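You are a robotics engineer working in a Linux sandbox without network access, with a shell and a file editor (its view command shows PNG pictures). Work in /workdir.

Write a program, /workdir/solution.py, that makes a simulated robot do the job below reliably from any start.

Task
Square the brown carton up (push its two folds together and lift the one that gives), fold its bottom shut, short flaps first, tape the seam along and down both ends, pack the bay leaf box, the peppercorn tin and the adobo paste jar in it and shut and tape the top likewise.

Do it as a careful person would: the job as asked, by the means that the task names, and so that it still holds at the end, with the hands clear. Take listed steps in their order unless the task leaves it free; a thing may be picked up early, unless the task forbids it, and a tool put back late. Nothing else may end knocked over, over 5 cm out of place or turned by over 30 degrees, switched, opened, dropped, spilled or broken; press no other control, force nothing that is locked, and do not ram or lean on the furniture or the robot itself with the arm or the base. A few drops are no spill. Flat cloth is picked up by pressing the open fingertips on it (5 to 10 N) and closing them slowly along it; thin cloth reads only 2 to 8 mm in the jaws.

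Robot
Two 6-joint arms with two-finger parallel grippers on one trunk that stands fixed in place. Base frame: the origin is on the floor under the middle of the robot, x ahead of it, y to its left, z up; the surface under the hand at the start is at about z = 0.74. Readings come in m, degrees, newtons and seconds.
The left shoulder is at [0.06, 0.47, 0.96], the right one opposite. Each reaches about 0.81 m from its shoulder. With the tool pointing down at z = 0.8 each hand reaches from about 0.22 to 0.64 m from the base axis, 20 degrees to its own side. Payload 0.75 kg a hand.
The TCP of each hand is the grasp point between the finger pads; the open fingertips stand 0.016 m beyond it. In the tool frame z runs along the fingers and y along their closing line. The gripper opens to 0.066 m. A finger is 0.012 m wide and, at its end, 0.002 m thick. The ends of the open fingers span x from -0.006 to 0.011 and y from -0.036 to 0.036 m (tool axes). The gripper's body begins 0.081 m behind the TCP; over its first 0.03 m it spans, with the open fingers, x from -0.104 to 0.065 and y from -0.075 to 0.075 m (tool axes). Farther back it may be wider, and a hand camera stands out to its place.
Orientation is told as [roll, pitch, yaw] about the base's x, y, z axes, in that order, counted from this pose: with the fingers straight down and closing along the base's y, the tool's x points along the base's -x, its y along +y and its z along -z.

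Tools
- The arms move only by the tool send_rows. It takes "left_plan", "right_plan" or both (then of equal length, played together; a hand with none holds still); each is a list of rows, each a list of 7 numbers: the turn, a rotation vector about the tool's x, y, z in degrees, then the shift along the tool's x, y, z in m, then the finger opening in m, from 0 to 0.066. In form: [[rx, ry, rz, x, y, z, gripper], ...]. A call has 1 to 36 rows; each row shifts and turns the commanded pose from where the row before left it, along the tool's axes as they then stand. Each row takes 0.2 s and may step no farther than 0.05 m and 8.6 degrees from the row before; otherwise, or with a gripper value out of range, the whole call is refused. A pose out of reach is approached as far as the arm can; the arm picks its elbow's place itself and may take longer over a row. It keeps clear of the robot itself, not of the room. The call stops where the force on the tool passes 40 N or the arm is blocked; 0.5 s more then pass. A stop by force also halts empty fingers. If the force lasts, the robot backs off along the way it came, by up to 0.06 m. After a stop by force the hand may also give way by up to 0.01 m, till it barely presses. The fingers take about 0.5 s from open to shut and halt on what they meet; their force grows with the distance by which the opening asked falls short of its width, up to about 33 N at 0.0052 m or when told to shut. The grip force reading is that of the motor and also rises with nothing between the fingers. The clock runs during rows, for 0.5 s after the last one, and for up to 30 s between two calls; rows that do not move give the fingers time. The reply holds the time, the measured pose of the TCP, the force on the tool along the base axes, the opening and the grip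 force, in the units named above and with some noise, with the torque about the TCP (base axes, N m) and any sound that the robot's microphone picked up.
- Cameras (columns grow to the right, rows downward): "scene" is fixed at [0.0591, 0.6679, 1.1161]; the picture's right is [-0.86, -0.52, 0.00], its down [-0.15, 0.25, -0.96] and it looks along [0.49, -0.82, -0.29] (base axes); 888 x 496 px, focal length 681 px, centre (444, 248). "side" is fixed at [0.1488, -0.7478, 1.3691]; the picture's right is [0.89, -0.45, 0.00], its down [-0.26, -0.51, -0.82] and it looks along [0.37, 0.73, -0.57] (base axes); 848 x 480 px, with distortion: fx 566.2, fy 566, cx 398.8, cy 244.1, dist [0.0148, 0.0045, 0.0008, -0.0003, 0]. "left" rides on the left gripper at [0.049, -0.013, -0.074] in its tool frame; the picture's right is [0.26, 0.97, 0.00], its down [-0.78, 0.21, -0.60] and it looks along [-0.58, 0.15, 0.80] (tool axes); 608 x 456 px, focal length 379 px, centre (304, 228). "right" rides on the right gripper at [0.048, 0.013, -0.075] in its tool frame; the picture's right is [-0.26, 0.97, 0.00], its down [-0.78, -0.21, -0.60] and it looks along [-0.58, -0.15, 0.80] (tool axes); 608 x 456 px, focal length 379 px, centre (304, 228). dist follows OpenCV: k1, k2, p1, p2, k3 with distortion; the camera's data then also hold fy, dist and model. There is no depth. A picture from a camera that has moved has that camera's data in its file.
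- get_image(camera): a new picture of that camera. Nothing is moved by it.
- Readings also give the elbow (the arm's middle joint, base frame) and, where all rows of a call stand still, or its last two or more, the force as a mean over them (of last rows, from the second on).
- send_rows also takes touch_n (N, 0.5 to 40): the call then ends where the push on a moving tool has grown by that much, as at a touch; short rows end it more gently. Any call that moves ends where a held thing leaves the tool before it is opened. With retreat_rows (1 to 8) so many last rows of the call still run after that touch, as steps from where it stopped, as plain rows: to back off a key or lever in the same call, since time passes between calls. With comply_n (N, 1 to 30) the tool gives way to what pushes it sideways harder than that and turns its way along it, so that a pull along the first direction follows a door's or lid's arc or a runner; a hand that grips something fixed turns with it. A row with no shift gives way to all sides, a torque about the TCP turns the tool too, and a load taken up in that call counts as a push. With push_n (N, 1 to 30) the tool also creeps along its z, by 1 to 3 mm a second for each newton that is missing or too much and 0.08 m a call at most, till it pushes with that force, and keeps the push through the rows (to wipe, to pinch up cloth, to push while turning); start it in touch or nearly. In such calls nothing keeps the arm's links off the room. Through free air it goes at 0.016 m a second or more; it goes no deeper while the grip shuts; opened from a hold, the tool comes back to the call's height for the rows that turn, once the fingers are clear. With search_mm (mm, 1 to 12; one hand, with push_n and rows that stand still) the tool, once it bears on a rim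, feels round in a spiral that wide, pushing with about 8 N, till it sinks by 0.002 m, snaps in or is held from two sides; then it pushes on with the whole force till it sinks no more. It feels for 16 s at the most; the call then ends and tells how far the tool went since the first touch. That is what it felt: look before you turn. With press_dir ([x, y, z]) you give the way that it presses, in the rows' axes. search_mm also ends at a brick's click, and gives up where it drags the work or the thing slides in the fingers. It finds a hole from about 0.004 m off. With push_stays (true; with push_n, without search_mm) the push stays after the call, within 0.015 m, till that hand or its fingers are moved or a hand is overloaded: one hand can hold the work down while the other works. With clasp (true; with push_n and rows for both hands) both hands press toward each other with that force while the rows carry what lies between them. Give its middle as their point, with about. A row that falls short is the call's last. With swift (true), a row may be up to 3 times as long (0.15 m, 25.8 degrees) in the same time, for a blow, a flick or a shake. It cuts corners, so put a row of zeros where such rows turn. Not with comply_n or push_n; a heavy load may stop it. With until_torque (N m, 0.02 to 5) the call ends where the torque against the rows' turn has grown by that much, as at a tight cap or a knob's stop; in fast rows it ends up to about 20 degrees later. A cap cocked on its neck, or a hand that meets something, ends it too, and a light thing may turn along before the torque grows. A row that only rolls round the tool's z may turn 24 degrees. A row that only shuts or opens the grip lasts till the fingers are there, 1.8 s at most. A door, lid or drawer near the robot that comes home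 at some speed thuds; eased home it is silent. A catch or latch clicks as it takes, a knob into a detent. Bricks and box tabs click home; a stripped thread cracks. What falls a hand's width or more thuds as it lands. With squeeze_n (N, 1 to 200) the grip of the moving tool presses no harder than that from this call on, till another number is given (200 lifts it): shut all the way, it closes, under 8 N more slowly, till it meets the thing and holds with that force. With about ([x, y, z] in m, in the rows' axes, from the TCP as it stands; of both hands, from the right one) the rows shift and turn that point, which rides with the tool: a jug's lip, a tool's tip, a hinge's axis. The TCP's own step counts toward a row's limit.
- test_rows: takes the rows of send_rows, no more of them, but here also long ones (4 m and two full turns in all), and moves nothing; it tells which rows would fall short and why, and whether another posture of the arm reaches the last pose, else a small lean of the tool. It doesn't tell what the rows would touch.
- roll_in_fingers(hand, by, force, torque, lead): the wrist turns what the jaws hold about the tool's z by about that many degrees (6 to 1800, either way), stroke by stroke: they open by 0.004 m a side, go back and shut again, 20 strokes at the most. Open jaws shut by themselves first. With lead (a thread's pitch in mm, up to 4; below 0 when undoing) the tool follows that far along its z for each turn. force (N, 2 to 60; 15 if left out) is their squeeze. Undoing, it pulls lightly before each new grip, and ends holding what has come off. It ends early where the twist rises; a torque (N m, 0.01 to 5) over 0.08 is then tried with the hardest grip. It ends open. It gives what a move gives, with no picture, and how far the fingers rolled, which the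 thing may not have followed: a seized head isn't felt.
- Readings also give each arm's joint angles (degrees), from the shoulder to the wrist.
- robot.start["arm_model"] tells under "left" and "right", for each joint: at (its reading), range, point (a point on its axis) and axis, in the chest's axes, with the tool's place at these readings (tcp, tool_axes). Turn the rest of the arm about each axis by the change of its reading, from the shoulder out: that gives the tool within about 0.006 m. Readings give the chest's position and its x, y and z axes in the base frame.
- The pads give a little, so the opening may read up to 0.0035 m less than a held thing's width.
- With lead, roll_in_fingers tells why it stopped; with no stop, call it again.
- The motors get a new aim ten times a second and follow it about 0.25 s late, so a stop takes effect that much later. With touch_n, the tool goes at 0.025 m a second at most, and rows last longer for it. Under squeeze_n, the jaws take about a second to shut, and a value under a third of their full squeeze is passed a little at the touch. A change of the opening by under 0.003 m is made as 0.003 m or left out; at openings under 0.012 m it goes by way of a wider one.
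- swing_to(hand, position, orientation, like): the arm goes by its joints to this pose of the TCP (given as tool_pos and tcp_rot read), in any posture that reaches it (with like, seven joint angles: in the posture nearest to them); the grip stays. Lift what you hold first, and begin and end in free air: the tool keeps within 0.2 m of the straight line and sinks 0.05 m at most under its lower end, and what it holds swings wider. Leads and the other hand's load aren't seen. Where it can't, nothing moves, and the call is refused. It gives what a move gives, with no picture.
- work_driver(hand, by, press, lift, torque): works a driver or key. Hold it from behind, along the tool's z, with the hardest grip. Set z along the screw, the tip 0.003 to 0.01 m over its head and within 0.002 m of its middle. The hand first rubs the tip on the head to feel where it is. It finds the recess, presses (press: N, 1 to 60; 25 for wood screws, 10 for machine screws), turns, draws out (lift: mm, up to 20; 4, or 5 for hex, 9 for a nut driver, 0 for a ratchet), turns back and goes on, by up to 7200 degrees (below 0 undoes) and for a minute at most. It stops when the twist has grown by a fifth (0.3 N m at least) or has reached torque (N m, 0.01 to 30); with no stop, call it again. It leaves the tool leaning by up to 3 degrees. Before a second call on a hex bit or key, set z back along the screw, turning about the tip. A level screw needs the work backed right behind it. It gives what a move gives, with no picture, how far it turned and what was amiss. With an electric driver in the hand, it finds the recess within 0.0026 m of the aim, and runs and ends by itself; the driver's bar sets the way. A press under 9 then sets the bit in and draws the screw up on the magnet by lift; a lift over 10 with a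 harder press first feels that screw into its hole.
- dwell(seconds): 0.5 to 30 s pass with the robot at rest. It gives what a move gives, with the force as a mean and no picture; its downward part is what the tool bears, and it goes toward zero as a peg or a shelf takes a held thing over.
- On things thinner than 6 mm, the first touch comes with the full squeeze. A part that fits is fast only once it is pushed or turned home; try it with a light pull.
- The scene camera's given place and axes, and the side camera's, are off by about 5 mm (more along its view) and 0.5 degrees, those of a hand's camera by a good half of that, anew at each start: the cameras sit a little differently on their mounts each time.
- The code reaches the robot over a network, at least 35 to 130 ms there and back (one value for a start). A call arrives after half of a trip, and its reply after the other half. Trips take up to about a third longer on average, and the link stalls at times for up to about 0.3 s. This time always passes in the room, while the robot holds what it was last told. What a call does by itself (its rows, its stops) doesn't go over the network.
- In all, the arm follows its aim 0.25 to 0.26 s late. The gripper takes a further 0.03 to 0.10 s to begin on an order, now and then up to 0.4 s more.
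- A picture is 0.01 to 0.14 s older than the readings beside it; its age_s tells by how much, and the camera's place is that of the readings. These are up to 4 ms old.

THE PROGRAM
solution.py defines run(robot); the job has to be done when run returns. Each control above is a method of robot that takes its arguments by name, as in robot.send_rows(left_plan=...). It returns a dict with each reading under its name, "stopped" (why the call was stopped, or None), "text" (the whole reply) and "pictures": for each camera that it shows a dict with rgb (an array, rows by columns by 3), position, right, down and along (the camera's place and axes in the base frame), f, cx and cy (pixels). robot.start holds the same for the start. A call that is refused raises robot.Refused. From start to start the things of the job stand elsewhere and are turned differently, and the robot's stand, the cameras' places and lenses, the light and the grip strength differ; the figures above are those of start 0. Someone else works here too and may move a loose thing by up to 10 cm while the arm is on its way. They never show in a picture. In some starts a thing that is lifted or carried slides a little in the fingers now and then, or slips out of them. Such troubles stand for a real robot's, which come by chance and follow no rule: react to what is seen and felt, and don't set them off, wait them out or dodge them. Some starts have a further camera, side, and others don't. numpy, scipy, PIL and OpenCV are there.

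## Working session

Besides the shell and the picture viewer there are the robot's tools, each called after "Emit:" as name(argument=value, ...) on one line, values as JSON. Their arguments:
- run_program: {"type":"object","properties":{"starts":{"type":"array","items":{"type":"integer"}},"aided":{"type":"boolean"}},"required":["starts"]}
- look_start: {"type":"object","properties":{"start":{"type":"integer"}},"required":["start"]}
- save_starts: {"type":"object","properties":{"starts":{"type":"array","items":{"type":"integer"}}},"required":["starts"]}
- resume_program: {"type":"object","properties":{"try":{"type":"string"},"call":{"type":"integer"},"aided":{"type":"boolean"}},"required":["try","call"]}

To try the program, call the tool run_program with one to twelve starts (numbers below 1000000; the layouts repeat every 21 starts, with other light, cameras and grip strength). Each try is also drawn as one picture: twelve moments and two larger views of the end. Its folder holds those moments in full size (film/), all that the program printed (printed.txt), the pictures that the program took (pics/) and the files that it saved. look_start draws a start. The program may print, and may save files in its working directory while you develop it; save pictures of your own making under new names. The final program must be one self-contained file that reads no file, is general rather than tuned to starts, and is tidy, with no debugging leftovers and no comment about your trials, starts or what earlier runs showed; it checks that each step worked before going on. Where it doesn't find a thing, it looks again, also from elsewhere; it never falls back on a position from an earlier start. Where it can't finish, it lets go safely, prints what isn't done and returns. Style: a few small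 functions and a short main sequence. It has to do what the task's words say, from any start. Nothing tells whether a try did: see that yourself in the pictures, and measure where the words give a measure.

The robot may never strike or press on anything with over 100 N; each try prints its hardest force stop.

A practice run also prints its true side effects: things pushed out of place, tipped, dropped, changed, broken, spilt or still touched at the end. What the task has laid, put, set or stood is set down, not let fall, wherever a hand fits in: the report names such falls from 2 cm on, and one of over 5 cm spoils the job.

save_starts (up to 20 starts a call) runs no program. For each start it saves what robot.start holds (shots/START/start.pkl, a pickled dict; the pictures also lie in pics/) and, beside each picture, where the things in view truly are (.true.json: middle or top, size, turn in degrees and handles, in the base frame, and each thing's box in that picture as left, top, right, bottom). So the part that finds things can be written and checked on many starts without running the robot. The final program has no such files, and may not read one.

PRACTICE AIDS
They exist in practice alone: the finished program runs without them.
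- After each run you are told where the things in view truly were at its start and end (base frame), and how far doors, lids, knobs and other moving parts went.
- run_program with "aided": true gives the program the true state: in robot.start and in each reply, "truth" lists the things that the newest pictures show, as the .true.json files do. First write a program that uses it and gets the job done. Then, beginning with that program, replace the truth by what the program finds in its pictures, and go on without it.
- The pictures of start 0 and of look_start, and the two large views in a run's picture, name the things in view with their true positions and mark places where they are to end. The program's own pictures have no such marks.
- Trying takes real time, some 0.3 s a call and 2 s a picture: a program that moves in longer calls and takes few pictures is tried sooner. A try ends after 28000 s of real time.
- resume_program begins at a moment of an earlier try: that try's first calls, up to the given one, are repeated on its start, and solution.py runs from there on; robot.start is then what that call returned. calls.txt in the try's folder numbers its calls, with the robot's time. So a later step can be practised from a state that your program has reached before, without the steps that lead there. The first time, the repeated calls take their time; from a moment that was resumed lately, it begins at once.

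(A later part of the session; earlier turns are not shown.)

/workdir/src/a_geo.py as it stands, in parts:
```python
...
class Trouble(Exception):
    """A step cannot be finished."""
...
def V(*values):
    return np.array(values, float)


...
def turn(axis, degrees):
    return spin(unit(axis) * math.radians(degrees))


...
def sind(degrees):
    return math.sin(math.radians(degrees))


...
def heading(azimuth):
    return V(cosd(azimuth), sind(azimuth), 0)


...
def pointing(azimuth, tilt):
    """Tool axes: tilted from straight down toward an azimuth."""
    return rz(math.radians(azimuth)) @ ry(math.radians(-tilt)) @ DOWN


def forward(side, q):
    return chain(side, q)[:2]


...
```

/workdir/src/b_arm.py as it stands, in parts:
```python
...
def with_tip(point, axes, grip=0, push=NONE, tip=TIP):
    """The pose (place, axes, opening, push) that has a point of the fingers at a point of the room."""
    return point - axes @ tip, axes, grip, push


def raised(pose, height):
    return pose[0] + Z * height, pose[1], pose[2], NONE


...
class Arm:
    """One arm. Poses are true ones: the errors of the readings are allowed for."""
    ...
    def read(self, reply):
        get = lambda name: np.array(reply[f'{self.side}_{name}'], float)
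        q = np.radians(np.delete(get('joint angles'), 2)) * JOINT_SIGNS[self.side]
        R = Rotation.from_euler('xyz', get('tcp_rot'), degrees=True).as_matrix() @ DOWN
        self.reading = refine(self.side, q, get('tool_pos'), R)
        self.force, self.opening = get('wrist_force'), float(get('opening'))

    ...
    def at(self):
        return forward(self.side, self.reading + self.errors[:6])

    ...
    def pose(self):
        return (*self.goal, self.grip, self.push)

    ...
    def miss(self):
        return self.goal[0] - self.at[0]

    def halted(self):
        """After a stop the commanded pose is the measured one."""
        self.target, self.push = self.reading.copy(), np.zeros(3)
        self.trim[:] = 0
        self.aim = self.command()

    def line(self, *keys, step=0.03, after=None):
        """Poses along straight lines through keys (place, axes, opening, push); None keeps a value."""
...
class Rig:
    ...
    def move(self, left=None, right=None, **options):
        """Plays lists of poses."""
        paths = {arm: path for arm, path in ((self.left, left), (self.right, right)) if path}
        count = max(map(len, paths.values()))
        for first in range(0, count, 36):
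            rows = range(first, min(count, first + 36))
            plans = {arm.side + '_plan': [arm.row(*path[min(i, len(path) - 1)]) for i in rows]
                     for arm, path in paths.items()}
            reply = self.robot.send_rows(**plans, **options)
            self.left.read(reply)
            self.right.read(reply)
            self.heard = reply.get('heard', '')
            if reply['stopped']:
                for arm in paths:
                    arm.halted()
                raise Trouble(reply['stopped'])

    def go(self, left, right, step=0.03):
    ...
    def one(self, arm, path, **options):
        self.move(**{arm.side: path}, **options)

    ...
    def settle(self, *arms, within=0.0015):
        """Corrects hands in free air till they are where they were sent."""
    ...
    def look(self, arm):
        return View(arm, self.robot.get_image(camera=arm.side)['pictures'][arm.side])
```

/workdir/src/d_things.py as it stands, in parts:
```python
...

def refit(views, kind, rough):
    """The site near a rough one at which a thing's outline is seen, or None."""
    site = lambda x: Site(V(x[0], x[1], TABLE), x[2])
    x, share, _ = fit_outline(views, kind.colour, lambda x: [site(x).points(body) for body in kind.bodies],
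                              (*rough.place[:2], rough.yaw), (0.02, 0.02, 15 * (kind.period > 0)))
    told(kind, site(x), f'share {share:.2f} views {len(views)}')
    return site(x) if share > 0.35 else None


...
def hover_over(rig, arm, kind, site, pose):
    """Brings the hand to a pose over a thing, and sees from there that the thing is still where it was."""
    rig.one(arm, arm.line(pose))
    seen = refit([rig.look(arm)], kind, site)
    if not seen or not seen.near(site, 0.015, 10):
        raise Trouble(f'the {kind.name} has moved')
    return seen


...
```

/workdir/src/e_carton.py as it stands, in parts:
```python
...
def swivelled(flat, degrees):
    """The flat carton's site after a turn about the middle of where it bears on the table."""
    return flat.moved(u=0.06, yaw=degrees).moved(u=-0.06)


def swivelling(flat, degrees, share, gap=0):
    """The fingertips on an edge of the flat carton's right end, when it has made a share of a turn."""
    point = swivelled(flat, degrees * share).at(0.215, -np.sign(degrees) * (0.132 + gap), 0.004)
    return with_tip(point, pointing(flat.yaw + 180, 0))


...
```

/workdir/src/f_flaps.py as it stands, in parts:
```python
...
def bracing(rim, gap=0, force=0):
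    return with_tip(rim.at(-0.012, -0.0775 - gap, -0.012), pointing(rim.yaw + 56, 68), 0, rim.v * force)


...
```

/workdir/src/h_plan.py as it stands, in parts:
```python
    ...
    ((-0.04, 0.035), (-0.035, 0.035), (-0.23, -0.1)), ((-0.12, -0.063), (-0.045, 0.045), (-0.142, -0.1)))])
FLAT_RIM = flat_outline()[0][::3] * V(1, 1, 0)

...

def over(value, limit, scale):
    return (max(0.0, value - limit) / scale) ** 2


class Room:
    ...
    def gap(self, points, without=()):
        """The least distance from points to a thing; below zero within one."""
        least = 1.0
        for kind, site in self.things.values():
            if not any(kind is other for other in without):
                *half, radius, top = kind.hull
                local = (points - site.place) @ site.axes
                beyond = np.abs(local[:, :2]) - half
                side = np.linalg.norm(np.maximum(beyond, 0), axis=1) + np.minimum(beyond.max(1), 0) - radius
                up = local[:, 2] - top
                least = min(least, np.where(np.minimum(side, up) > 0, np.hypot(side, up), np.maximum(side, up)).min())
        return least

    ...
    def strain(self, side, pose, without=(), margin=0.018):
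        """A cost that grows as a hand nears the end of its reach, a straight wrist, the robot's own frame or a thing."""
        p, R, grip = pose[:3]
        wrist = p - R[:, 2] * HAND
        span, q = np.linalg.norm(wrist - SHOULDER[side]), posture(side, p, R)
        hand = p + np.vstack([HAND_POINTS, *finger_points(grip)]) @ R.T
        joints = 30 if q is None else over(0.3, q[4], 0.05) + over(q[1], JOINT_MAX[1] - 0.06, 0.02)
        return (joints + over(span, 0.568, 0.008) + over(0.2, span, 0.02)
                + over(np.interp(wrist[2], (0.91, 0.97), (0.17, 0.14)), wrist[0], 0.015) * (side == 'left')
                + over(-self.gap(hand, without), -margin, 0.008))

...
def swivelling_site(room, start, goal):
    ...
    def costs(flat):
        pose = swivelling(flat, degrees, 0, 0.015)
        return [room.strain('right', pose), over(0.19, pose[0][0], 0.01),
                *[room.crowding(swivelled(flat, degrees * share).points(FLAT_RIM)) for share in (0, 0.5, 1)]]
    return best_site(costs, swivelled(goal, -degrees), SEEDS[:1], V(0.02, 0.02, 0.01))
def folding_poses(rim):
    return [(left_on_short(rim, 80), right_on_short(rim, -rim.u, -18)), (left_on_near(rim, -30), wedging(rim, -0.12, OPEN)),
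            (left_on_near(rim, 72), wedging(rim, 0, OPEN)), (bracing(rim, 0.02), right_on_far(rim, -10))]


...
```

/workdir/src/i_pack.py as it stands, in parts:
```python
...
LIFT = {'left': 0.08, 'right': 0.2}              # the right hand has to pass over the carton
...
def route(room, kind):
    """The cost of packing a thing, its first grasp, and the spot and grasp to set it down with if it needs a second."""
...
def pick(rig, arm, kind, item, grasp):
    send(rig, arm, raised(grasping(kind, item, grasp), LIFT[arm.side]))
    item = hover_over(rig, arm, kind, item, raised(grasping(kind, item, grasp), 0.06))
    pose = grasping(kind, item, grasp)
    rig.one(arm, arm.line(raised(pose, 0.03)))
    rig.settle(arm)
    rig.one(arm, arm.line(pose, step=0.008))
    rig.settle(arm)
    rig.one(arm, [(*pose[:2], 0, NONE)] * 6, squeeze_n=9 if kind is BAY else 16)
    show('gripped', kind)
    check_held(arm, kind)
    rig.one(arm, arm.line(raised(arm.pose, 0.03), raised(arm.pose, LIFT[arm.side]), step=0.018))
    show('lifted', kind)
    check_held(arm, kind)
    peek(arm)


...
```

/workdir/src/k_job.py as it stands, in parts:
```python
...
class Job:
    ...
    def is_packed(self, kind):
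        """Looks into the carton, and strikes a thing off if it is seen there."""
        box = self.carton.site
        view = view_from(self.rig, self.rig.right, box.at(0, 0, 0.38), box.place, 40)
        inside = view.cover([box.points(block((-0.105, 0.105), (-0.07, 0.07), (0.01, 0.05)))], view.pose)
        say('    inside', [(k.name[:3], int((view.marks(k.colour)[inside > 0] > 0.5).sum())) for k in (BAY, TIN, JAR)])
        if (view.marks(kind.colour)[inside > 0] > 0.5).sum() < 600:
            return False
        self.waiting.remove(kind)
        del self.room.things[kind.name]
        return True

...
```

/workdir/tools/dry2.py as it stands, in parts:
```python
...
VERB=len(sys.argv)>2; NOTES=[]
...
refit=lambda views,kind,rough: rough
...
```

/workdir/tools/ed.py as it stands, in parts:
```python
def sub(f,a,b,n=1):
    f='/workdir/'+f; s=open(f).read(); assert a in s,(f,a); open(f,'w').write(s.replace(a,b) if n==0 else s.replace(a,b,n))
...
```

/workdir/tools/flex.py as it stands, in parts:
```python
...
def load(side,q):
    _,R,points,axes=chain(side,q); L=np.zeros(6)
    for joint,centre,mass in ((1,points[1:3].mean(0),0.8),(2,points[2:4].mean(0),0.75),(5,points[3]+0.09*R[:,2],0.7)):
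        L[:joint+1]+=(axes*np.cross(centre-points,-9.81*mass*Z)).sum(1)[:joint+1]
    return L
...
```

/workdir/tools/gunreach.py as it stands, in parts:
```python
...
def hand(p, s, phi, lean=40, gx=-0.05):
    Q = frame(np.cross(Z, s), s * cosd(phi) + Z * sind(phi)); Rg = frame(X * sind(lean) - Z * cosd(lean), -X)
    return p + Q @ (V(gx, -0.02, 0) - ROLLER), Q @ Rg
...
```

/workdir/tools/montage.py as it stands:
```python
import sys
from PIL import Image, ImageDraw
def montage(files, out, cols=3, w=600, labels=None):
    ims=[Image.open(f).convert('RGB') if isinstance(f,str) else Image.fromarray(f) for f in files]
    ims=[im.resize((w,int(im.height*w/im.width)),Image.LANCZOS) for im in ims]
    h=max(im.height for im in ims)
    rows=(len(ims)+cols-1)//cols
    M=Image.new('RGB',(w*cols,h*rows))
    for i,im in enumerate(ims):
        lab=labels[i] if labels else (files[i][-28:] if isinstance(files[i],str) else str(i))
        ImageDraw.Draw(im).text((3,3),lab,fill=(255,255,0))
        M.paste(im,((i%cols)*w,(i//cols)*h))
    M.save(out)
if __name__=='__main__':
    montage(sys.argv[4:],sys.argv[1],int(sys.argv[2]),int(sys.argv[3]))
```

```bash
cd /workdir && cat > tools/oor.py <<'EOF'
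exec(open('/workdir/tools/lib.py').read())
import sys, re
for f in sorted(glob.glob(f'/workdir/runs/{sys.argv[1]}_*/log.pkl')):
    log = pickle.load(open(f, 'rb')); last = -99
    for e in log:
        t = e['rep'].get('text', '')
        m = re.search(r'(left|right) hand out of reach[^\n]*', t)
        if m and e['name'] == 'send_rows':
            if e['call'] - last > 12:
                side = m[1]; A = Arm.__new__(Arm); A.__dict__.update(e['arms'][side]); A.read(e['rep']); p, R = forward(side, A.target)
                print(f.split('/')[-2], e['call'], side, 'goal', p.round(2), 'z', R[:, 2].round(1), 'at', forward(side, A.reading)[0].round(2), m[0].split('can:')[1][:150], '| stopped', e['rep']['stopped'])
            last = e['call']
EOF
python3 tools/oor.py 069; python3 tools/oor.py 070; python3 - <<'EOF'
import pickle
log = pickle.load(open('/workdir/runs/070_start343/log.pkl','rb'))
e = [e for e in log if e['call']==124][0]; print([k for k in e['rep']])
EOF
```

```text
069_start322 64 right goal [ 0.17 -0.23  0.84] z [ 0.  0. -1.] at [ 0.18 -0.22  0.85]  row 9 (row 9: the arm would meet the robot's body; short by 0.016 m and 1.0 degrees) | stopped None
069_start322 105 right goal [ 0.16 -0.23  0.84] z [ 0.  0. -1.] at [ 0.17 -0.22  0.85]  row 8 (row 8: the arm would meet the robot's body; short by 0.014 m and 1.0 degrees) | stopped None
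069_start323 87 right goal [ 0.24 -0.39  0.76] z [ 0. -0. -1.] at [ 0.24 -0.39  0.77]  row 3 (row 3: the arm would meet the robot's body; short by 0.005 m and 0.0 degrees) | stopped None
069_start326 74 right goal [ 0.22 -0.27  0.76] z [ 0.  0. -1.] at [ 0.21 -0.27  0.77]  row 3 (row 3: the arm would meet the robot's body; short by 0.005 m and 0.0 degrees) | stopped None
069_start327 88 right goal [ 0.21 -0.33  0.84] z [-0. -0. -1.] at [ 0.21 -0.32  0.85]  row 10 (row 10: the arm would meet the robot's body; short by 0.011 m and 1.0 degrees) | stopped None
069_start327 120 right goal [ 0.23 -0.36  0.76] z [-0. -0. -1.] at [ 0.23 -0.36  0.76]  row 3 (row 3: the arm would meet the robot's body; short by 0.004 m and 0.0 degrees) | stopped None
070_start341 176 left goal [0.22 0.06 0.79] z [ 0.1  0.  -1. ] at [0.22 0.06 0.81]  row 3 (row 3: the arm would meet the robot's body; short by 0.02 m and 0.0 degrees) | stopped None
070_start341 220 right goal [0.24 0.09 0.98] z [ 0.4  0.3 -0.9] at [0.22 0.11 0.86]  row 12 (row 12: the arm would meet the robot's body; short by 0.002 m and 3.0 degrees) | stopped None
070_start343 124 right goal [ 0.19 -0.25  0.84] z [ 0.  0. -1.] at [ 0.2  -0.24  0.85]  row 9 (row 9: the arm would meet the robot's body; short by 0.012 m and 1.0 degrees) | stopped None
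070_start343 161 right goal [ 0.18 -0.26  0.84] z [ 0.  0. -1.] at [ 0.2  -0.25  0.85]  row 9 (row 9: the arm would meet the robot's body; short by 0.016 m and 1.0 degrees) | stopped None
070_start343 199 right goal [ 0.19 -0.27  0.84] z [ 0.  0. -1.] at [ 0.2  -0.26  0.85]  row 9 (row 9: the arm would meet the robot's body; short by 0.016 m and 1.0 degrees) | stopped None
070_start344 149 right goal [ 0.24 -0.38  0.76] z [ 0. -0. -1.] at [ 0.24 -0.38  0.76]  row 3 (row 3: the arm would meet the robot's body; short by 0.005 m and 0.0 degrees) | stopped None
070_start348 150 right goal [ 0.21 -0.32  0.84] z [ 0. -0. -1.] at [ 0.21 -0.31  0.85]  row 10 (row 10: the arm would meet the robot's body; short by 0.013 m and 1.0 degrees) | stopped None
070_start348 192 right goal [ 0.21 -0.32  0.84] z [ 0. -0. -1.] at [ 0.23 -0.29  0.81]  row 8 (row 8: the arm would meet the robot's body; short by 0.015 m and 1.0 degrees) | stopped None
070_start348 206 right goal [ 0.21 -0.32  0.84] z [ 0. -0. -1.] at [ 0.23 -0.29  0.81]  row 8 (row 8: the arm would meet the robot's body; short by 0.013 m and 1.0 degrees) | stopped None
070_start348 220 right goal [ 0.21 -0.32  0.84] z [ 0. -0. -1.] at [ 0.23 -0.29  0.81]  row 8 (row 8: the arm would meet the robot's body; short by 0.014 m and 1.0 degrees) | stopped None
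070_start352 136 left goal [0.2  0.06 0.79] z [ 0.3  0.2 -0.9] at [0.22 0.07 0.85]  row 1 (row 1: the arm would meet the robot's body; short by 0.014 m and 1.0 degrees) | stopped None
070_start352 157 right goal [0.25 0.08 0.8 ] z [ 0.3  0.3 -0.9] at [0.25 0.07 0.8 ]  row 2 (row 2: the arm would meet the robot's body; short by 0.005 m and 0.0 degrees) | stopped None
070_start352 188 right goal [0.26 0.05 0.83] z [ 0.3  0.3 -0.9] at [0.23 0.08 0.82]  row 2 (row 2: the arm would meet the robot's body; short by 0.028 m and 1.0 degrees) | stopped None
070_start352 304 left goal [0.2  0.06 0.8 ] z [ 0.1 -0.  -1. ] at [0.2  0.06 0.8 ]  row 3 (row 3: the arm would meet the robot's body; short by 0.008 m and 0.0 degrees) | stopped None
070_start353 249 right goal [0.23 0.06 0.81] z [ 0.1  0.5 -0.9] at [0.23 0.06 0.83]  row 1 (row 1: the arm would meet the robot's body; short by 0.007 m and 0.0 degrees) | stopped None
070_start353 282 right goal [ 0.24 -0.03  0.81] z [ 0.4  0.3 -0.9] at [ 0.24 -0.03  0.81]  row 2 (row 2: the arm would meet the robot's body; short by 0.006 m and 0.0 degrees) | stopped None
['stopped', 'text', 't', 'left_tool_pos', 'left_tcp_rot', 'left_wrist_force', 'left_moment', 'left_opening', 'left_gripper_force', 'left_joint angles', 'left_elbow', 'right_tool_pos', 'right_tcp_rot', 'right_wrist_force', 'right_moment', 'right_opening', 'right_gripper_force', 'right_joint angles', 'right_elbow', 'right hand out of reach, approached as far as the arm can', "right joints allow a turn about the tool's z of", 'chest position', 'chest axes', 'truth', 'pictures']
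```

```bash
cd /workdir && cat tools/ed.py; grep -nE "saw bay|route|TROUBLE" runs/070_start351/log.txt | cut -c1-200 | head -14; ls runs/070_start351/pics | tail -22 | tr '\n' ' '; echo; grep -nE "saw bay|route|TROUBLE|call |gripped|lifted|MOVED" runs/070_start360/log.txt | cut -c1-220 | tail -22
```

```text
def sub(f,a,b,n=1):
    f='/workdir/'+f; s=open(f).read(); assert a in s,(f,a); open(f,'w').write(s.replace(a,b) if n==0 else s.replace(a,b,n))
def between(f,a,b,new):
    f='/workdir/'+f; s=open(f).read(); i=s.index(a); j=s.index(b,i) if b else len(s); open(f,'w').write(s[:i]+new+s[j:])
6:      saw bay leaf box [0.507 0.007] -177.6 err [-4  1] 0.4  share 0.79 views 2
46:    route bay leaf box 4.5 Grasp(side='left', azimuth=2.3648693830546677, tilt=30, along=-0.025, lean=0, veer=0) (array([0.33 , 0.065]), Grasp(side='left', azimuth=55, tilt=30, along=-0.025, lean=0
47:      saw bay leaf box [0.507 0.007] -177.7 err [-4  1] 0.3  share 0.80 views 2
48:      saw bay leaf box [0.506 0.007] -176.1 err [-5  1] 1.9  share 0.33 views 1
49:TROUBLE the bay leaf box has moved @ ['<lambda>', 'pack', 'pack_one', 'pick', 'hover_over']
50:    route bay leaf box 4.5 Grasp(side='left', azimuth=2.3245581900196726, tilt=30, along=-0.025, lean=0, veer=0) (array([0.33 , 0.065]), Grasp(side='left', azimuth=55, tilt=30, along=-0.025, lean=0
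51:      saw bay leaf box [0.507 0.007] -177.8 err [-4  1] 0.2  share 0.79 views 2
52:      saw bay leaf box [0.505 0.007] -176.4 err [-6  1] 1.6  share 0.31 views 1
53:TROUBLE the bay leaf box has moved @ ['<lambda>', 'pack', 'pack_one', 'pick', 'hover_over']
54:    route bay leaf box 4.4 Grasp(side='left', azimuth=2.2330295264429196, tilt=30, along=-0.025, lean=0, veer=0) (array([0.33 , 0.065]), Grasp(side='left', azimuth=55, tilt=30, along=-0.025, lean=0
55:      saw bay leaf box [0.507 0.007] -177.8 err [-4  1] 0.2  share 0.80 views 2
56:      saw bay leaf box [0.505 0.008] -176.1 err [-6  2] 1.9  share 0.35 views 1
57:TROUBLE the bay leaf box has moved @ ['<lambda>', 'pack', 'pack_one', 'pick', 'hover_over']
58:    route bay leaf box 4.4 Grasp(side='left', azimuth=2.2484645387698095, tilt=30, along=-0.025, lean=0, veer=0) (array([0.33 , 0.065]), Grasp(side='left', azimuth=55, tilt=30, along=-0.025, lean=0
168_left.json 168_left.png 171_left.json 171_left.png 178_left.json 178_left.png 180_left.json 180_left.png 183_left.json 183_left.png 190_left.json 190_left.png 192_left.json 192_left.png 196_left.json 196_left.png 202_left.json 202_left.png 204_left.json 204_left.png 208_left.json 208_left.png 
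87:      saw bay leaf box [0.57  0.058] -120.5 err [3 5] 0.5  share 0.91 views 2
88:      saw bay leaf box [0.57  0.051] -120.8 err [ 3 -2] 0.2  share 0.87 views 1
89:    call 220 stopped in row 4 (left hand): the force on the tool passed its limit at 40 N (the readings are from after the stop); the commanded pose is now the measured one
90:TROUBLE stopped in row 4 (left hand): the force on the tool passed its limit at 40 N (the readings are from after the stop); the commanded pose is now the measured one @ ['<lambda>', 'pack', 'pack_one', 'pick', 'one',
91:    route bay leaf box 9.5 Grasp(side='left', azimuth=-120.52257111340747, tilt=30, along=0, lean=20, veer=12) (array([0.33 , 0.035]), Grasp(side='left', azimuth=55, tilt=30, along=0, lean=0, veer=0))
92:      saw bay leaf box [0.574 0.05 ] -119.8 err [3 5] 0.2  share 0.93 views 2
93:      saw bay leaf box [0.575 0.042] -119.7 err [ 4 -3] 0.3  share 0.97 views 1
94:[240] gripped t=422 l:e-1/-0/2 F-3/2/12 o57 r:e-1/-0/-0 F-0/0/1 o66 w 2.0 b 0/-0/0/0 t 0/-0/0/0 385/-133/742 -87/0 | 575/43/762 -115/1 in hand 7/-2/8 
95:    call 241 stopped in row 5 (left hand): the held thing left the tool; the commanded pose is now the measured one
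96:TROUBLE stopped in row 5 (left hand): the held thing left the tool; the commanded pose is now the measured one @ ['<lambda>', 'pack', 'pack_one', 'pick', 'one', 'move']
98:      saw bay leaf box [0.577 0.051] -110.5 err [2 6] 0.5  share 0.88 views 2
99:    route bay leaf box 8.7 Grasp(side='left', azimuth=-110.54644914034633, tilt=40, along=-0.025, lean=14, veer=12) (array([0.33 , 0.035]), Grasp(side='left', azimuth=-125, tilt=40, along=-0.025, lean=0, veer=0))
100:      saw bay leaf box [0.578 0.05 ] -110.4 err [3 5] 0.6  share 0.93 views 2
101:      saw bay leaf box [0.578 0.041] -111.2 err [ 3 -4] -0.2  share 0.98 views 1
102:    MOVED pink tray [0.504, 0.095, 0.747] [0.51, 0.09, 0.747] -125.0 -123.0 0 calls 261 262
103:[262] gripped t=456 l:e3/-1/1 F-5/3/3 o50 r:e-0/1/-1 F3/-2/1 o66 w 2.0 b 0/-0/0/0 t 0/-0/0/0 385/-133/742 -87/0 | 583/44/766 -104/10 in hand -12/-5/17 
104:[263] lifted t=458 l:e1/2/-2 F10/-5/-6 o50 r:e-0/1/-1 F4/-2/2 o66 w 2.0 b 0/-0/0/0 t 0/-0/0/0 385/-133/742 -87/0 | 581/46/843 -104/9 in hand -12/-5/18 
107:    route bay leaf box 0.0 Grasp(side='right', azimuth=55.0, tilt=27, along=0.02, lean=0, veer=0) None
108:      saw bay leaf box [0.334 0.035] -129.8 err [ 4 -2] 0.2  share 0.79 views 2
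109:      saw bay leaf box [0.33  0.032] -129.9 err [ 0 -5] 0.1  share 0.70 views 1
110:[288] gripped t=496 l:e-3/-1/2 F4/0/0 o66 r:e-1/-1/0 F4/10/-0 o49 w 2.0 b 0/-0/0/0 t 0/-0/0/0 385/-133/742 -87/0 | 327/38/758 -128/0 in hand 19/6/5 
111:[289] lifted t=499 l:e-3/-1/2 F2/-1/1 o66 r:e-0/-1/-1 F-0/1/-6 o49 w 2.0 b 0/-0/0/0 t 0/-0/0/0 385/-133/742 -87/0 | 328/37/957 -129/0 in hand 20/5/5 
```

```bash
cd /workdir && ls runs/070_start360/pics/*.png | tail -16 | xargs -n1 basename | tr '\n' ' '; python3 tools/montage.py view/a.png 2 600 runs/070_start351/pics/171_left.png $(ls runs/070_start360/pics/2[1-6]*_left.png | sed -n '3p;6p;9p')
```

```text
252_left.png 264_left.png 266_left.png 269_left.png 285_right.png 287_left.png 289_left.png 292_left.png 294_left.png 298_left.png 304_left.png 315_right.png 317_right.png 320_right.png 332_right.png 340_right.png 
```

View /workdir/view/a.png

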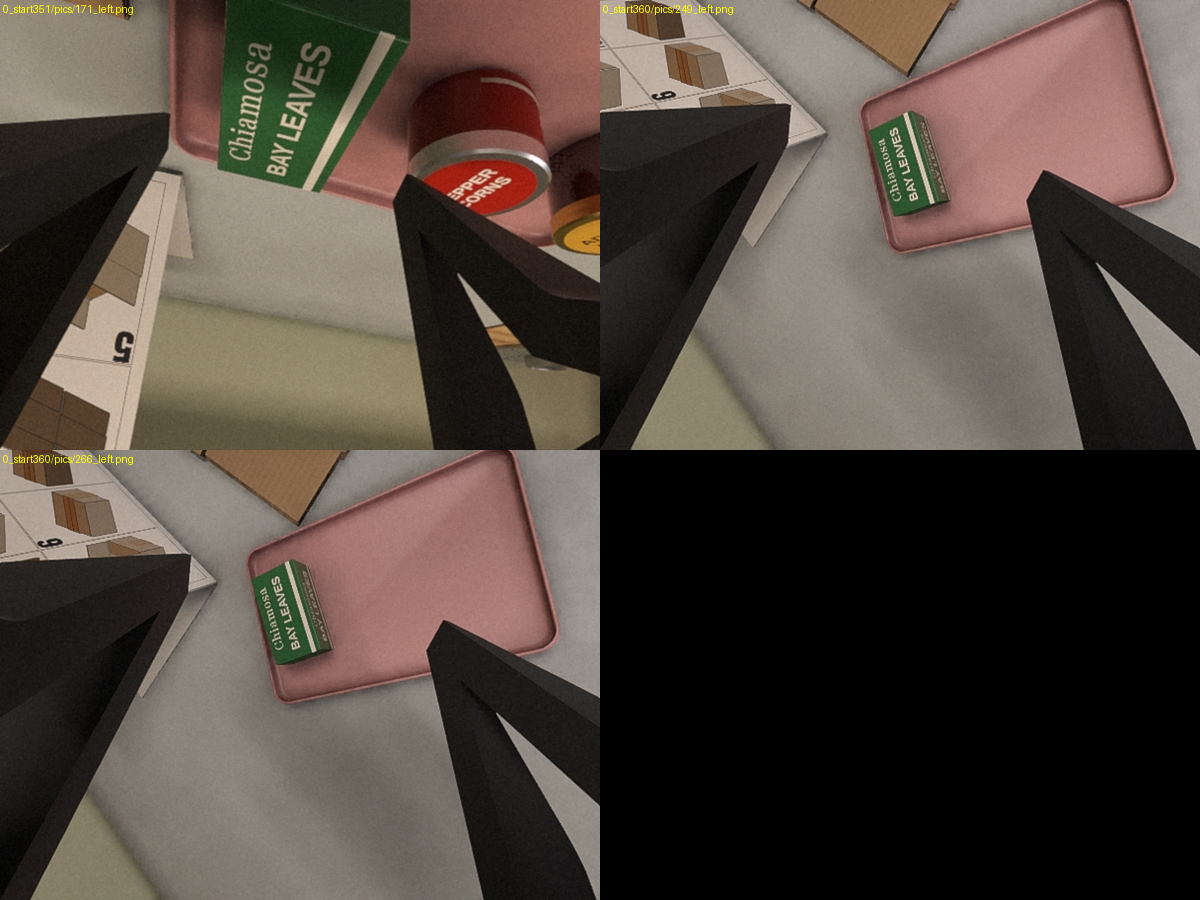

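```bash
cd /workdir && cat > /tmp/e.py <<'EOF'
exec(open('/workdir/tools/ed.py').read())
sub('src/b_arm.py', """            if reply['stopped']:
                for arm in paths:
                    arm.halted()
                raise Trouble(reply['stopped'])
""", """            halted = [arm for arm in paths if reply['stopped']
                      or f'{arm.side} hand out of reach' in reply['text'] and np.linalg.norm(arm.miss()) > 0.012]
            for arm in halted:
                arm.halted()
            if halted:
                raise Trouble(reply['stopped'] or f'the {halted[0].side} hand fell short')
""")
sub('src/h_plan.py', """FLAT_RIM =""", """PLATFORM = V(0.19, 0.83)                         # the front and the top of what the arms stand on
FLAT_RIM =""")
sub('src/h_plan.py', """def over(value, limit, scale):
""", """def distance_beyond(*excess):
    \"\"\"The distance from a body, given how far points lie beyond its faces; below zero within it.\"\"\"
    return np.linalg.norm(np.maximum(excess, 0), axis=0) + np.minimum(np.max(excess, axis=0), 0)


def over(value, limit, scale):
""")
sub('src/h_plan.py', """                beyond = np.abs(local[:, :2]) - half
                side = np.linalg.norm(np.maximum(beyond, 0), axis=1) + np.minimum(beyond.max(1), 0) - radius
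                up = local[:, 2] - top
                least = min(least, np.where(np.minimum(side, up) > 0, np.hypot(side, up), np.maximum(side, up)).min())
""", """                side = distance_beyond(*(np.abs(local[:, :2]) - half).T) - radius
                least = min(least, distance_beyond(side, local[:, 2] - top).min())
""")
sub('src/h_plan.py', """                + over(np.interp(wrist[2], (0.91, 0.97), (0.17, 0.14)), wrist[0], 0.015) * (side == 'left')
""", """                + over(0.02, distance_beyond(*(hand[:, ::2] - PLATFORM).T).min(), 0.006)
""")
sub('src/h_plan.py', """        return [room.strain('right', pose), over(0.19, pose[0][0], 0.01),
""", """        return [room.strain('right', pose),
""")
sub('src/e_carton.py', """    point = swivelled(flat, degrees * share).at(0.215, -np.sign(degrees) * (0.132 + gap), 0.004)
    return with_tip(point, pointing(flat.yaw + 180, 0))
""", """    edge, lean = (-0.135 - gap, -20) if degrees > 0 else (0.132 + gap, 0)
    return with_tip(swivelled(flat, degrees * share).at(0.215, edge, 0.004), turn(flat.u, lean) @ pointing(flat.yaw + 180, 0))
""")
EOF
python3 /tmp/e.py; cat tools/dry2.py
```

```text
# kinematic dry run of the whole job with vision stubbed: unreachable poses, tight spans, near misses of swings
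import sys,os,pickle,types,traceback
exec(open('/workdir/tools/plans.py').read().split("if __name__=='__main__':\n  for")[0])
os.makedirs('/tmp/dry',exist_ok=True); os.chdir('/tmp/dry')
VERB=len(sys.argv)>2; NOTES=[]
say=(lambda *a: print(*a) if str(a[0]).startswith(('    route',)) else None) if VERB else (lambda *a:None)
show=told=peek=lambda *a:None
class Fake:
    Refused=Exception
    def __init__(s): s.start=pickle.load(open('/workdir/shots/0/start.pkl','rb')); s.t=0; s.n=0
    def rep(s):
        r=dict(s.start,stopped=None,text='',t=s.t,pictures={},heard='rip'); s.n+=1
        for a in rig.arms:
            p,R=forward(a.side,a.target); h=a.side
            r[h+'_tool_pos']=p; r[h+'_tcp_rot']=Rotation.from_matrix(R@DOWN).as_euler('xyz',degrees=True); r[h+'_joint angles']=np.insert(np.degrees(a.target*JOINT_SIGNS[h]),2,0); r[h+'_opening']=a.grip or (0.05 if STEP.startswith('pack') else 0.022)
        return r
    def send_rows(s,**kw): s.t+=0.5+0.2*len(kw.get('left_plan') or kw['right_plan']); return s.rep()
    def dwell(s,seconds): return s.rep()
Rig.look=lambda s,a: types.SimpleNamespace(arm=a)
def calibrate(rig):
    park(rig, rig.left); view_from(rig, rig.right, (0.3, -.24, 1.17), V(.42,-.24,TABLE), 90)
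    for arm in (rig.right, rig.left):
        for eye, roll in CALIBRATION_VIEWS[arm.side]: view_from(rig, arm, eye, FLAT0.at(.07,0), roll)
        park(rig, arm)
    return FLAT0,[]
def find(views,kind,middle,size):
    if kind is FLAT: return job.carton.site.moved(u=.075)
    return job.room.site(kind) if kind.name in job.room.things else ROOM.site(kind)
refit=lambda views,kind,rough: rough
bare_depth=lambda v,m: ROOM.back
fit_carton=lambda views,g:(1 if g is job.guesses[0] else 0,1,g)
bare_length=slot_width=lambda *a:0
def _ip(s,kind):
    view_from(s.rig, s.rig.right, s.carton.site.at(0, 0, 0.38), s.carton.site.place, 40); return False
Job.is_packed=_ip
_so=spring_open
def spring_open(rig,flat):
    rig.go(None, at_right_fold(flat, 0, -4 * Z, gap=0.023, lift=-0.009), 0.004); rig.go(None, at_right_fold(flat,0)); rig.go(*squeezing(flat,0)); rig.go(*squeezing(flat,16)); return 0,24
oldmove=Rig.move
def move(rig,left=None,right=None,**o):
    fr=sys._getframe(1); travel=fr.f_code.co_name=='travel'
    while fr.f_code.co_name in('travel','go','one','send','view_from','park','follow','settle','hover_over'): fr=fr.f_back
    where=f'{STEP}:{fr.f_code.co_name}:{fr.f_lineno}'; clouds=[]
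    for a,path in ((rig.left,left),(rig.right,right)):
        if not path: clouds.append([a.goal[0]+np.vstack([HAND_POINTS,*finger_points(a.grip)])@a.goal[1].T]); continue
        q=a.target; Q=[q]; W=[]; C=[]
        for k in path:
            q1=inverse(a.side,k[0],k[1],q)
            if q1 is None: print('   unreachable',where,a.side,k[0],'span',np.linalg.norm(k[0]-k[1][:,2]*HAND-SHOULDER[a.side]).round(3),'q',np.degrees(q).round()); break
            q=q1; Q.append(q); W.append(k[0]-k[1][:,2]*HAND); C.append(k[0]+np.vstack([HAND_POINTS,*finger_points(k[2])])@k[1].T)
        clouds.append(C)
        if not W: continue
        Q=np.degrees(Q); W=np.array(W); span=np.linalg.norm(W-SHOULDER[a.side],axis=1); n=[]
        if span.max()>.583: n.append('span %.3f'%span.max())
        if span.min()<.19: n.append('span %.3f'%span.min())
        if W[:,0].min()<.135 and W[W[:,0].argmin(),2]<1.03: n.append('wrist %s'%W[W[:,0].argmin()].round(2))
        if np.abs(np.diff(Q,axis=0)).max()>15: n.append('jump %.0f'%np.abs(np.diff(Q,axis=0)).max())
        if not travel and np.abs(Q[:,4]).min()<12: n.append('j5 %.0f'%np.abs(Q[:,4]).min())
        if hasattr(job,'carton'):
            r=Room(0,0); r.things={k:v for k,v in job.room.things.items() if k!='carton' and not (k=='tape gun' and 'gun' in fr.f_code.co_name) and not(STEP.startswith('pack') and fr.f_code.co_name in('pick','put_down','put_in') and k in('tray',fr.f_locals['kind'].name))}
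            if travel and job.carton.skew<45:
                top={'lying':.157,'inverted':.177,'upright':.105}[job.carton.lie]+(0 if job.carton.lie=='lying' or job.carton.flaps==SHUT else .076)
                r.note(BOX._replace(hull=(END,.127 if job.carton.lie=='lying' else SIDE_WALL,0,top)),job.carton.site)
            for k,v in r.things.items():
                one=Room(0,0); one.things={k:v}; g=one.gap(np.vstack(C))
                if g<(.015 if travel else .006): n.append('%s %.0f'%(k,g*1000))
        if n: NOTES.append(f'{where} {a.side[0]} '+' '.join(n))
    if all(clouds):
        g=min(np.linalg.norm(clouds[0][min(i,len(clouds[0])-1)][::3,None]-clouds[1][min(i,len(clouds[1])-1)][::3],axis=2).min() for i in range(0,max(map(len,clouds)),2))
        if g<(.012 if 'near_flap' in where else .03): NOTES.append(f'{where} hands %.0f'%(g*1000))
    return oldmove(rig,left,right,**o)
Rig.move=move
seen=set(); H=open('/workdir/dev/h2.py').read(); exec(H[H.index('def steps_of'):H.index('def run(robot)')])
for s in eval(sys.argv[1]):
    ROOM,FLAT0=true_room(s); robot=Fake(); rig=Rig(robot); job=Job(rig); NOTES.clear()
    todo=steps_of(job)
    try:
        for STEP,f in todo: f()
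    except Exception as e: print('FAILED',STEP,[l.strip()[-45:] for l in traceback.format_exc().split('\n') if 'File' in l][-3:],e)
    new=[n for n in dict.fromkeys(NOTES) if n not in seen]; seen|=set(new)
    print('#',s,'t %.0f calls %d'%(robot.t,robot.n),'; '.join(new))
```

```bash
cd /workdir && cat > /tmp/e.py <<'EOF'
exec(open('/workdir/tools/ed.py').read())
sub('tools/dry2.py', """        if W[:,0].min()<.135 and W[W[:,0].argmin(),2]<1.03: n.append('wrist %s'%W[W[:,0].argmin()].round(2))
""", """        g=distance_beyond(*(np.vstack(C)[:, ::2] - PLATFORM).T).min()
        if g<0.012: n.append('platform %.0f'%(g*1000))
""")
sub('tools/dry2.py', """say=(lambda *a: print(*a) if str(a[0]).startswith(('    route',)) else None) if VERB else (lambda *a:None)""",
"""say=lambda *a:None
_ntp=Job.next_to_pack
def ntp(s):
    kind,g,relay=_ntp(s); c=route(s.room,kind)[0]; f=lambda g:'%s az%.0f t%d a%.0f l%d v%d'%(g[0][0],g[1],g[2],g[3]*1000,g[4],g[5])
    if VERB and (relay or c>2): NOTES.append('\\n     %s %.1f %s %s'%(kind.name[:3],c,f(g),relay and (str(relay[0].place[:2].round(2))+f(relay[1])) or ''))
    return kind,g,relay
Job.next_to_pack=ntp""")
EOF
python3 /tmp/e.py; time ./dry v | sed 's/; $//'
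```

```text
# 0 t 1080 calls 507 
     bay 5.8 l az-111 t20 a0 l14 v0 [0.33 0.06]l az55 t20 a0 l0 v0
     pep 3.0 l az-32 t5 a0 l0 v0 [0.33 0.06]l az-5 t5 a0 l0 v0
     ado 3.0 l az-33 t5 a0 l0 v0 [0.33 0.06]l az-5 t5 a0 l0 v0; t_tape1:fold_long_flaps:119 l platform 10; t_tape1:fold_long_flaps:127 l platform 10
# 2 t 1081 calls 507 
     bay 3.2 l az-39 t5 a0 l0 v0 [0.33 0.06]l az55 t5 a0 l0 v0
     pep 3.1 l az5 t5 a0 l0 v0 [0.33 0.06]l az-5 t5 a0 l0 v0
     ado 3.0 l az-34 t5 a0 l0 v0 [0.33 0.06]l az-5 t5 a0 l0 v0
# 4 t 1107 calls 507 
     bay 5.9 l az31 t30 a0 l-7 v-12 [0.33 0.06]l az55 t30 a0 l0 v0
     pep 3.0 l az-37 t5 a0 l0 v0 [0.33 0.06]l az-5 t5 a0 l0 v0
     ado 3.0 l az-32 t5 a0 l0 v0 [0.33 0.06]l az-5 t5 a0 l0 v0; t_tape1:fold_long_flaps:119 l platform 4; t_tape1:fold_long_flaps:127 l platform 4
# 6 t 1058 calls 499 
     bay 3.5 l az76 t5 a0 l0 v0 [0.3  0.06]l az35 t5 a0 l0 v0
     pep 3.0 l az-31 t5 a0 l0 v0 [0.3  0.06]l az35 t5 a0 l0 v0
     ado 3.0 l az-30 t5 a0 l0 v0 [0.3  0.06]l az35 t5 a0 l0 v0
# 8 t 1070 calls 500 
     pep 8.2 r az62 t41 a0 l0 v0 ; pack1:pick:87 r adobo paste jar -3; pack1:pick:89 r adobo paste jar 3
     bay 4.6 l az16 t5 a0 l0 v0 [0.39 0.06]l az35 t5 a0 l0 v0
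# 10 t 1107 calls 508 
     bay 3.7 l az14 t20 a0 l0 v0 [0.33 0.06]l az55 t20 a0 l0 v0
     pep 3.1 l az-36 t5 a0 l0 v0 [0.33 0.06]l az-5 t5 a0 l0 v0
     ado 3.0 l az-13 t5 a0 l0 v0 [0.33 0.06]l az-5 t5 a0 l0 v0
# 12 t 1117 calls 513 
     bay 3.6 l az-58 t20 a0 l0 v0 [0.33 0.02]l az-85 t20 a0 l0 v0
     pep 3.1 l az-9 t5 a0 l0 v0 [0.33 0.05]l az-5 t5 a0 l0 v0
     ado 2.3 r az57 t34 a0 l0 v0 ; pack3:put_in:116 r span 0.584; pack3:put_in:124 r span 0.588; pack3:_ip:40 r span 0.586
# 14 t 1044 calls 488 square:square:114 l peppercorn tin 5; square:square:122 l peppercorn tin 6; pack1:pick:87 r peppercorn tin 5
     ado 3.0 l az-44 t5 a0 l0 v0 [0.3  0.06]l az35 t5 a0 l0 v0; t_tape1:fold_long_flaps:119 l platform 12; t_tape1:fold_long_flaps:127 l platform 12; t_spin:steer:195 l platform 11
# 16 t 1122 calls 514 
     bay 3.9 l az-115 t20 a0 l0 v0 [0.29 0.02]l az-125 t20 a0 l0 v0
     pep 3.1 l az-44 t5 a0 l0 v0 [0.31 0.03]l az35 t5 a0 l0 v0
     ado 3.1 l az-47 t5 a0 l0 v0 [0.31 0.03]l az35 t5 a0 l0 v0; t_tape1:fold_long_flaps:119 l platform 2; t_tape1:fold_long_flaps:127 l platform 2; t_spin:steer:195 l platform 2; t_spin:steer:197 l platform 2; t_spin:steer:198 l platform 5; t_spin:steer:201 l platform 5; t_spin:steer:195 l platform -6; t_spin:steer:197 l platform -5; t_spin:steer:198 l platform -5; t_spin:steer:201 l platform -5
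# 18 t 1118 calls 519 
     bay 4.2 l az80 t5 a0 l0 v0 [0.33 0.02]l az-145 t5 a0 l0 v0
     pep 3.1 l az-40 t5 a0 l0 v0 [0.33 0.03]l az-5 t5 a0 l0 v0
     ado 3.1 l az-37 t5 a0 l0 v0 [0.33 0.03]l az-5 t5 a0 l0 v0
# 20 t 1061 calls 481 
     bay 5.2 l az-82 t40 a-25 l7 v0 [0.33 0.06]l az-125 t40 a-25 l0 v0
     pep 3.2 l az-30 t20 a0 l0 v0 [0.33 0.06]l az-5 t20 a0 l0 v0
     ado 3.0 l az-35 t5 a0 l0 v0 [0.33 0.06]l az-5 t5 a0 l0 v0
# 1 t 1110 calls 501 
     bay 5.1 l az17 t40 a-25 l-7 v0 [0.33 0.06]l az-125 t40 a-25 l0 v0
     pep 3.2 l az-37 t20 a0 l0 v0 [0.33 0.06]l az-5 t20 a0 l0 v0
     ado 3.0 l az-32 t5 a0 l0 v0 [0.33 0.06]l az-5 t5 a0 l0 v0; t_tape1:fold_long_flaps:119 l platform 10; t_tape1:fold_long_flaps:127 l platform 10
# 3 t 1111 calls 501 
     pep 3.1 l az-40 t5 a0 l0 v0 [0.33 0.05]l az-5 t5 a0 l0 v0
     ado 3.1 l az-41 t5 a0 l0 v0 [0.33 0.05]l az-5 t5 a0 l0 v0
     bay 9.6 l az-121 t30 a0 l20 v12 [0.33 0.03]l az-125 t30 a0 l0 v0
# 5 t 1130 calls 518 
     bay 3.6 l az59 t5 a0 l0 v0 [0.3  0.03]l az55 t5 a0 l0 v0
     pep 3.0 l az-44 t5 a0 l0 v0 [0.28 0.06]l az55 t5 a0 l0 v0
     ado 3.0 l az-42 t5 a0 l0 v0 [0.28 0.06]l az55 t5 a0 l0 v0
# 7 t 1145 calls 516 square:swivel:33 r platform 9; square:swivel:35 r platform 9; square:swivel:36 r platform 10
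     bay 3.7 l az-79 t30 a0 l0 v0 [0.3  0.06]l az-145 t30 a0 l0 v0
     pep 3.0 l az-24 t5 a0 l0 v0 [0.3  0.06]l az35 t5 a0 l0 v0
     ado 3.0 l az-45 t5 a0 l0 v0 [0.3  0.06]l az35 t5 a0 l0 v0
# 9 t 1157 calls 531 b_tape2:take_hold:99 l span 0.592; b_tape2:take_hold:100 l span 0.586
     bay 3.7 l az292 t5 a-25 l0 v0 [0.33 0.06]l az75 t5 a-25 l0 v0
     pep 3.2 l az-43 t20 a0 l0 v0 [0.33 0.06]l az-5 t20 a0 l0 v0
     ado 3.8 l az-37 t40 a0 l0 v0 [0.33 0.06]l az-5 t40 a0 l0 v0; t_tape1:fold_long_flaps:119 l platform 4; t_tape1:fold_long_flaps:127 l platform 4; t_spin:steer:195 l platform 2; t_spin:steer:197 l platform 2; t_spin:steer:198 l platform 4; t_spin:steer:201 l platform 4
# 11 t 1112 calls 501 
     bay 3.6 l az79 t5 a0 l0 v0 [0.33 0.06]l az55 t5 a0 l0 v0
     ado 3.8 l az-34 t40 a0 l0 v0 [0.33 0.06]l az-5 t40 a0 l0 v0
# 13 t 1117 calls 519 
     bay 3.1 l az-1 t5 a0 l0 v0 [0.33 0.06]l az55 t5 a0 l0 v0
     pep 3.2 l az-38 t20 a0 l0 v0 [0.33 0.06]l az-5 t20 a0 l0 v0
     ado 3.4 l az-44 t30 a0 l0 v0 [0.33 0.06]l az-5 t30 a0 l0 v0
# 15 t 1118 calls 501 
     bay 4.4 l az2 t40 a0 l0 v0 [0.33 0.06]l az55 t40 a0 l0 v0
     pep 3.2 l az-55 t20 a0 l0 v0 [0.33 0.06]l az-5 t20 a0 l0 v0
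     ado 3.0 l az-34 t5 a0 l0 v0 [0.33 0.06]l az-5 t5 a0 l0 v0; t_tape1:fold_long_flaps:119 l platform 12; t_tape1:fold_long_flaps:127 l platform 12
# 17 t 1049 calls 482 square:square:114 l bay leaf box -8; square:square:122 l tray 5 bay leaf box -0
     ado 3.0 l az-44 t5 a0 l0 v0 [0.33 0.06]l az-5 t5 a0 l0 v0; t_spin:steer:195 l platform 11
# 19 t 1092 calls 489 
     bay 6.5 l az-72 t48 a-25 l0 v12 [0.33 0.06]l az-125 t48 a-25 l0 v0
     pep 3.9 l az-5 t30 a0 l0 v0 [0.33 0.06]l az-5 t30 a0 l0 v0
     ado 3.2 l az-40 t20 a0 l0 v0 [0.33 0.06]l az-5 t20 a0 l0 v0
real	2m22.649s
user	4m31.389s
sys	0m0.480s
```

```bash
cd /workdir && cat > /tmp/e.py <<'EOF'
exec(open('/workdir/tools/ed.py').read())
sub('src/i_pack.py', """    rig.one(arm, arm.line(raised(pose, 0.03)))
    rig.settle(arm)
    rig.one(arm, arm.line(pose, step=0.008))
""", """    wide = (pose[0] + heading(grasp.azimuth - 90) * 0.032 * sind(grasp.lean), *pose[1:])   # for a leaning hand's lower finger
    rig.one(arm, arm.line(raised(wide, 0.03)))
    rig.settle(arm)
    rig.one(arm, arm.line(raised(wide, 0.018), raised(pose, 0.016), pose, step=0.008))
""")
sub('src/i_pack.py', """    rig.one(arm, arm.line(raised(arm.pose, 0.03), raised(arm.pose, LIFT[arm.side]), step=0.018))
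""", """    heights = 0.003, 0.006, 0.008, 0.009, 0.01, 0.03, LIFT[arm.side]
    rig.one(arm, arm.line(*[raised(arm.pose, height) for height in heights], step=0.018))
""")
sub('src/d_things.py', 'def refit(views, kind, rough):', 'def refit(views, kind, rough, least=0.35):')
sub('src/d_things.py', 'share > 0.35 else None', 'share > least else None')
sub('src/d_things.py', 'seen = refit([rig.look(arm)], kind, site)', 'seen = refit([rig.look(arm)], kind, site, 0.15)')
sub('tools/dry2.py', 'refit=lambda views,kind,rough: rough', 'refit=lambda views,kind,rough,least=0: rough')
sub('src/k_job.py', '.sum() < 600', '.sum() < 300')
sub('src/h_plan.py', '(bracing(rim, 0.02), right_on_far', '(bracing(rim, 0.025), right_on_far')
sub('tools/dry2.py', "say=lambda *a:None\n_ntp", "say=(lambda *a: print(STEP,*a) if str(a[0]).startswith('    site') else None) if VERB and sys.argv[2]=='s' else lambda *a:None\n_ntp")
EOF
python3 /tmp/e.py; python3 - <<'EOF'
exec(open('/workdir/src/a_geo.py').read())
R = turn(heading(-121), 20) @ pointing(-121, 30); print(R[:,2].round(2), heading(-121-90).round(2))
EOF
python3 tools/dry2.py "[16]" s | cut -c1-250 > /tmp/a.txt & python3 tools/dry2.py "[9]" s | cut -c1-250; wait; cat /tmp/a.txt
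```

```text
[-0.   -0.58 -0.81] [-0.86  0.52  0.  ]
plan     site [ 0.392 -0.208] -82 cost 4.3 {} present 102.1
plan     site [ 0.38  -0.204] -99 cost 0.4 {} 
plan     site [ 0.425 -0.2  ] -98 cost 4.5 {4: 1.2, 8: 0.6, 12: 2.2} 
plan     site [ 0.38  -0.208] -99 cost 0.0 {} 
plan     site [ 0.402 -0.18 ] -98 cost 0.3 {} 
plan     site [ 0.399 -0.256] -92 cost 2.4 {} 
plan     site [ 0.454 -0.654] 6 cost 0.8 {} 
plan     site [ 0.454 -0.639] 6 cost 0.4 {} 
square     site [ 0.392 -0.208] -82 cost 4.3 {} present 102.9
square     site [ 0.392 -0.208] -82 cost 4.3 {} present 4.3
b_tape1     site [ 0.38  -0.204] -99 cost 0.4 {} present 0.7
b_spin     site [ 0.395 -0.225] -98 cost 0.6 {} present 3.3
b_spin     site [ 0.395 -0.225] -98 cost 0.6 {} present 0.6
b_tape2     site [ 0.406 -0.21 ] -98 cost 0.3 {} present 1.1
t_tape1     site [ 0.425 -0.2  ] -98 cost 4.5 {4: 1.2, 8: 0.6, 12: 2.2} present 287.6
t_tape1     site [ 0.425 -0.2  ] -98 cost 4.5 {4: 1.2, 8: 0.6, 12: 2.2} present 4.5
t_spin     site [ 0.406 -0.21 ] -94 cost 12.0 {6: 8.9, 8: 2.3} present 24.3
t_spin     site [ 0.406 -0.21 ] -94 cost 12.0 {6: 8.9, 8: 2.3} present 12.0
t_tape2     site [ 0.406 -0.21 ] -98 cost 0.3 {} present 0.3
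# 9 t 1163 calls 531 b_tape2:take_hold:99 l span 0.592; b_tape2:take_hold:100 l span 0.586; 
     bay 3.7 l az292 t5 a-25 l0 v0 [0.33 0.06]l az75 t5 a-25 l0 v0; 
     pep 3.2 l az-43 t20 a0 l0 v0 [0.33 0.06]l az-5 t20 a0 l0 v0; 
     ado 3.8 l az-37 t40 a0 l0 v0 [0.33 0.06]l az-5 t40 a0 l0 v0; t_tape1:fold_long_flaps:119 l platform 12; t_tape1:fold_long_flaps:127 l platform 12; t_spin:steer:195 l platform 2; t_spin:steer:197 l platform 2; t_spin:steer:198 l platform 4; t_spi
plan     site [ 0.363 -0.166] -100 cost 2.0 {} present 11.1
plan     site [ 0.402 -0.181] -98 cost 0.0 {} 
plan     site [ 0.429 -0.176] -91 cost 5.2 {10: 1.9, 12: 2.7} 
plan     site [ 0.402 -0.181] -98 cost 0.0 {} 
plan     site [ 0.365 -0.18 ] -95 cost 0.9 {} 
plan     site [ 0.417 -0.195] -90 cost 0.8 {} 
plan     site [ 0.331 -0.667] 9 cost 0.5 {} 
plan     site [ 0.331 -0.6  ] 9 cost 0.1 {} 
square     site [ 0.363 -0.166] -100 cost 2.0 {} present 11.1
square     site [ 0.363 -0.166] -100 cost 2.0 {} present 2.0
b_tape1     site [ 0.402 -0.181] -98 cost 0.0 {} present 0.0
b_spin     site [ 0.365 -0.18 ] -97 cost 0.6 {} present 24.8
b_spin     site [ 0.365 -0.18 ] -97 cost 0.6 {} present 0.6
b_tape2     site [ 0.402 -0.181] -98 cost 0.0 {} present 0.6
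t_tape1     site [ 0.429 -0.176] -91 cost 5.2 {10: 1.9, 12: 2.7} present 16.5
t_tape1     site [ 0.429 -0.176] -91 cost 5.2 {10: 1.9, 12: 2.7} present 5.2
t_spin     site [ 0.38 -0.18] -97 cost 31.7 {2: 8.9, 6: 17.8, 8: 4.7} present 71.0
t_spin     site [ 0.38 -0.18] -97 cost 31.7 {2: 8.9, 6: 17.8, 8: 4.7} present 31.7
t_tape2     site [ 0.402 -0.181] -98 cost 0.0 {} present 0.2
# 16 t 1118 calls 514 
     bay 3.9 l az-115 t20 a0 l0 v0 [0.29 0.02]l az-125 t20 a0 l0 v0; 
     pep 3.1 l az-44 t5 a0 l0 v0 [0.31 0.03]l az15 t5 a0 l0 v0; 
     ado 3.1 l az-47 t5 a0 l0 v0 [0.31 0.03]l az15 t5 a0 l0 v0; t_tape1:fold_long_flaps:119 l platform 7; t_tape1:fold_long_flaps:127 l platform 7; t_spin:steer:195 l platform 2; t_spin:steer:197 l platform 2; t_spin:steer:198 l platform 5; t_spin:st
```

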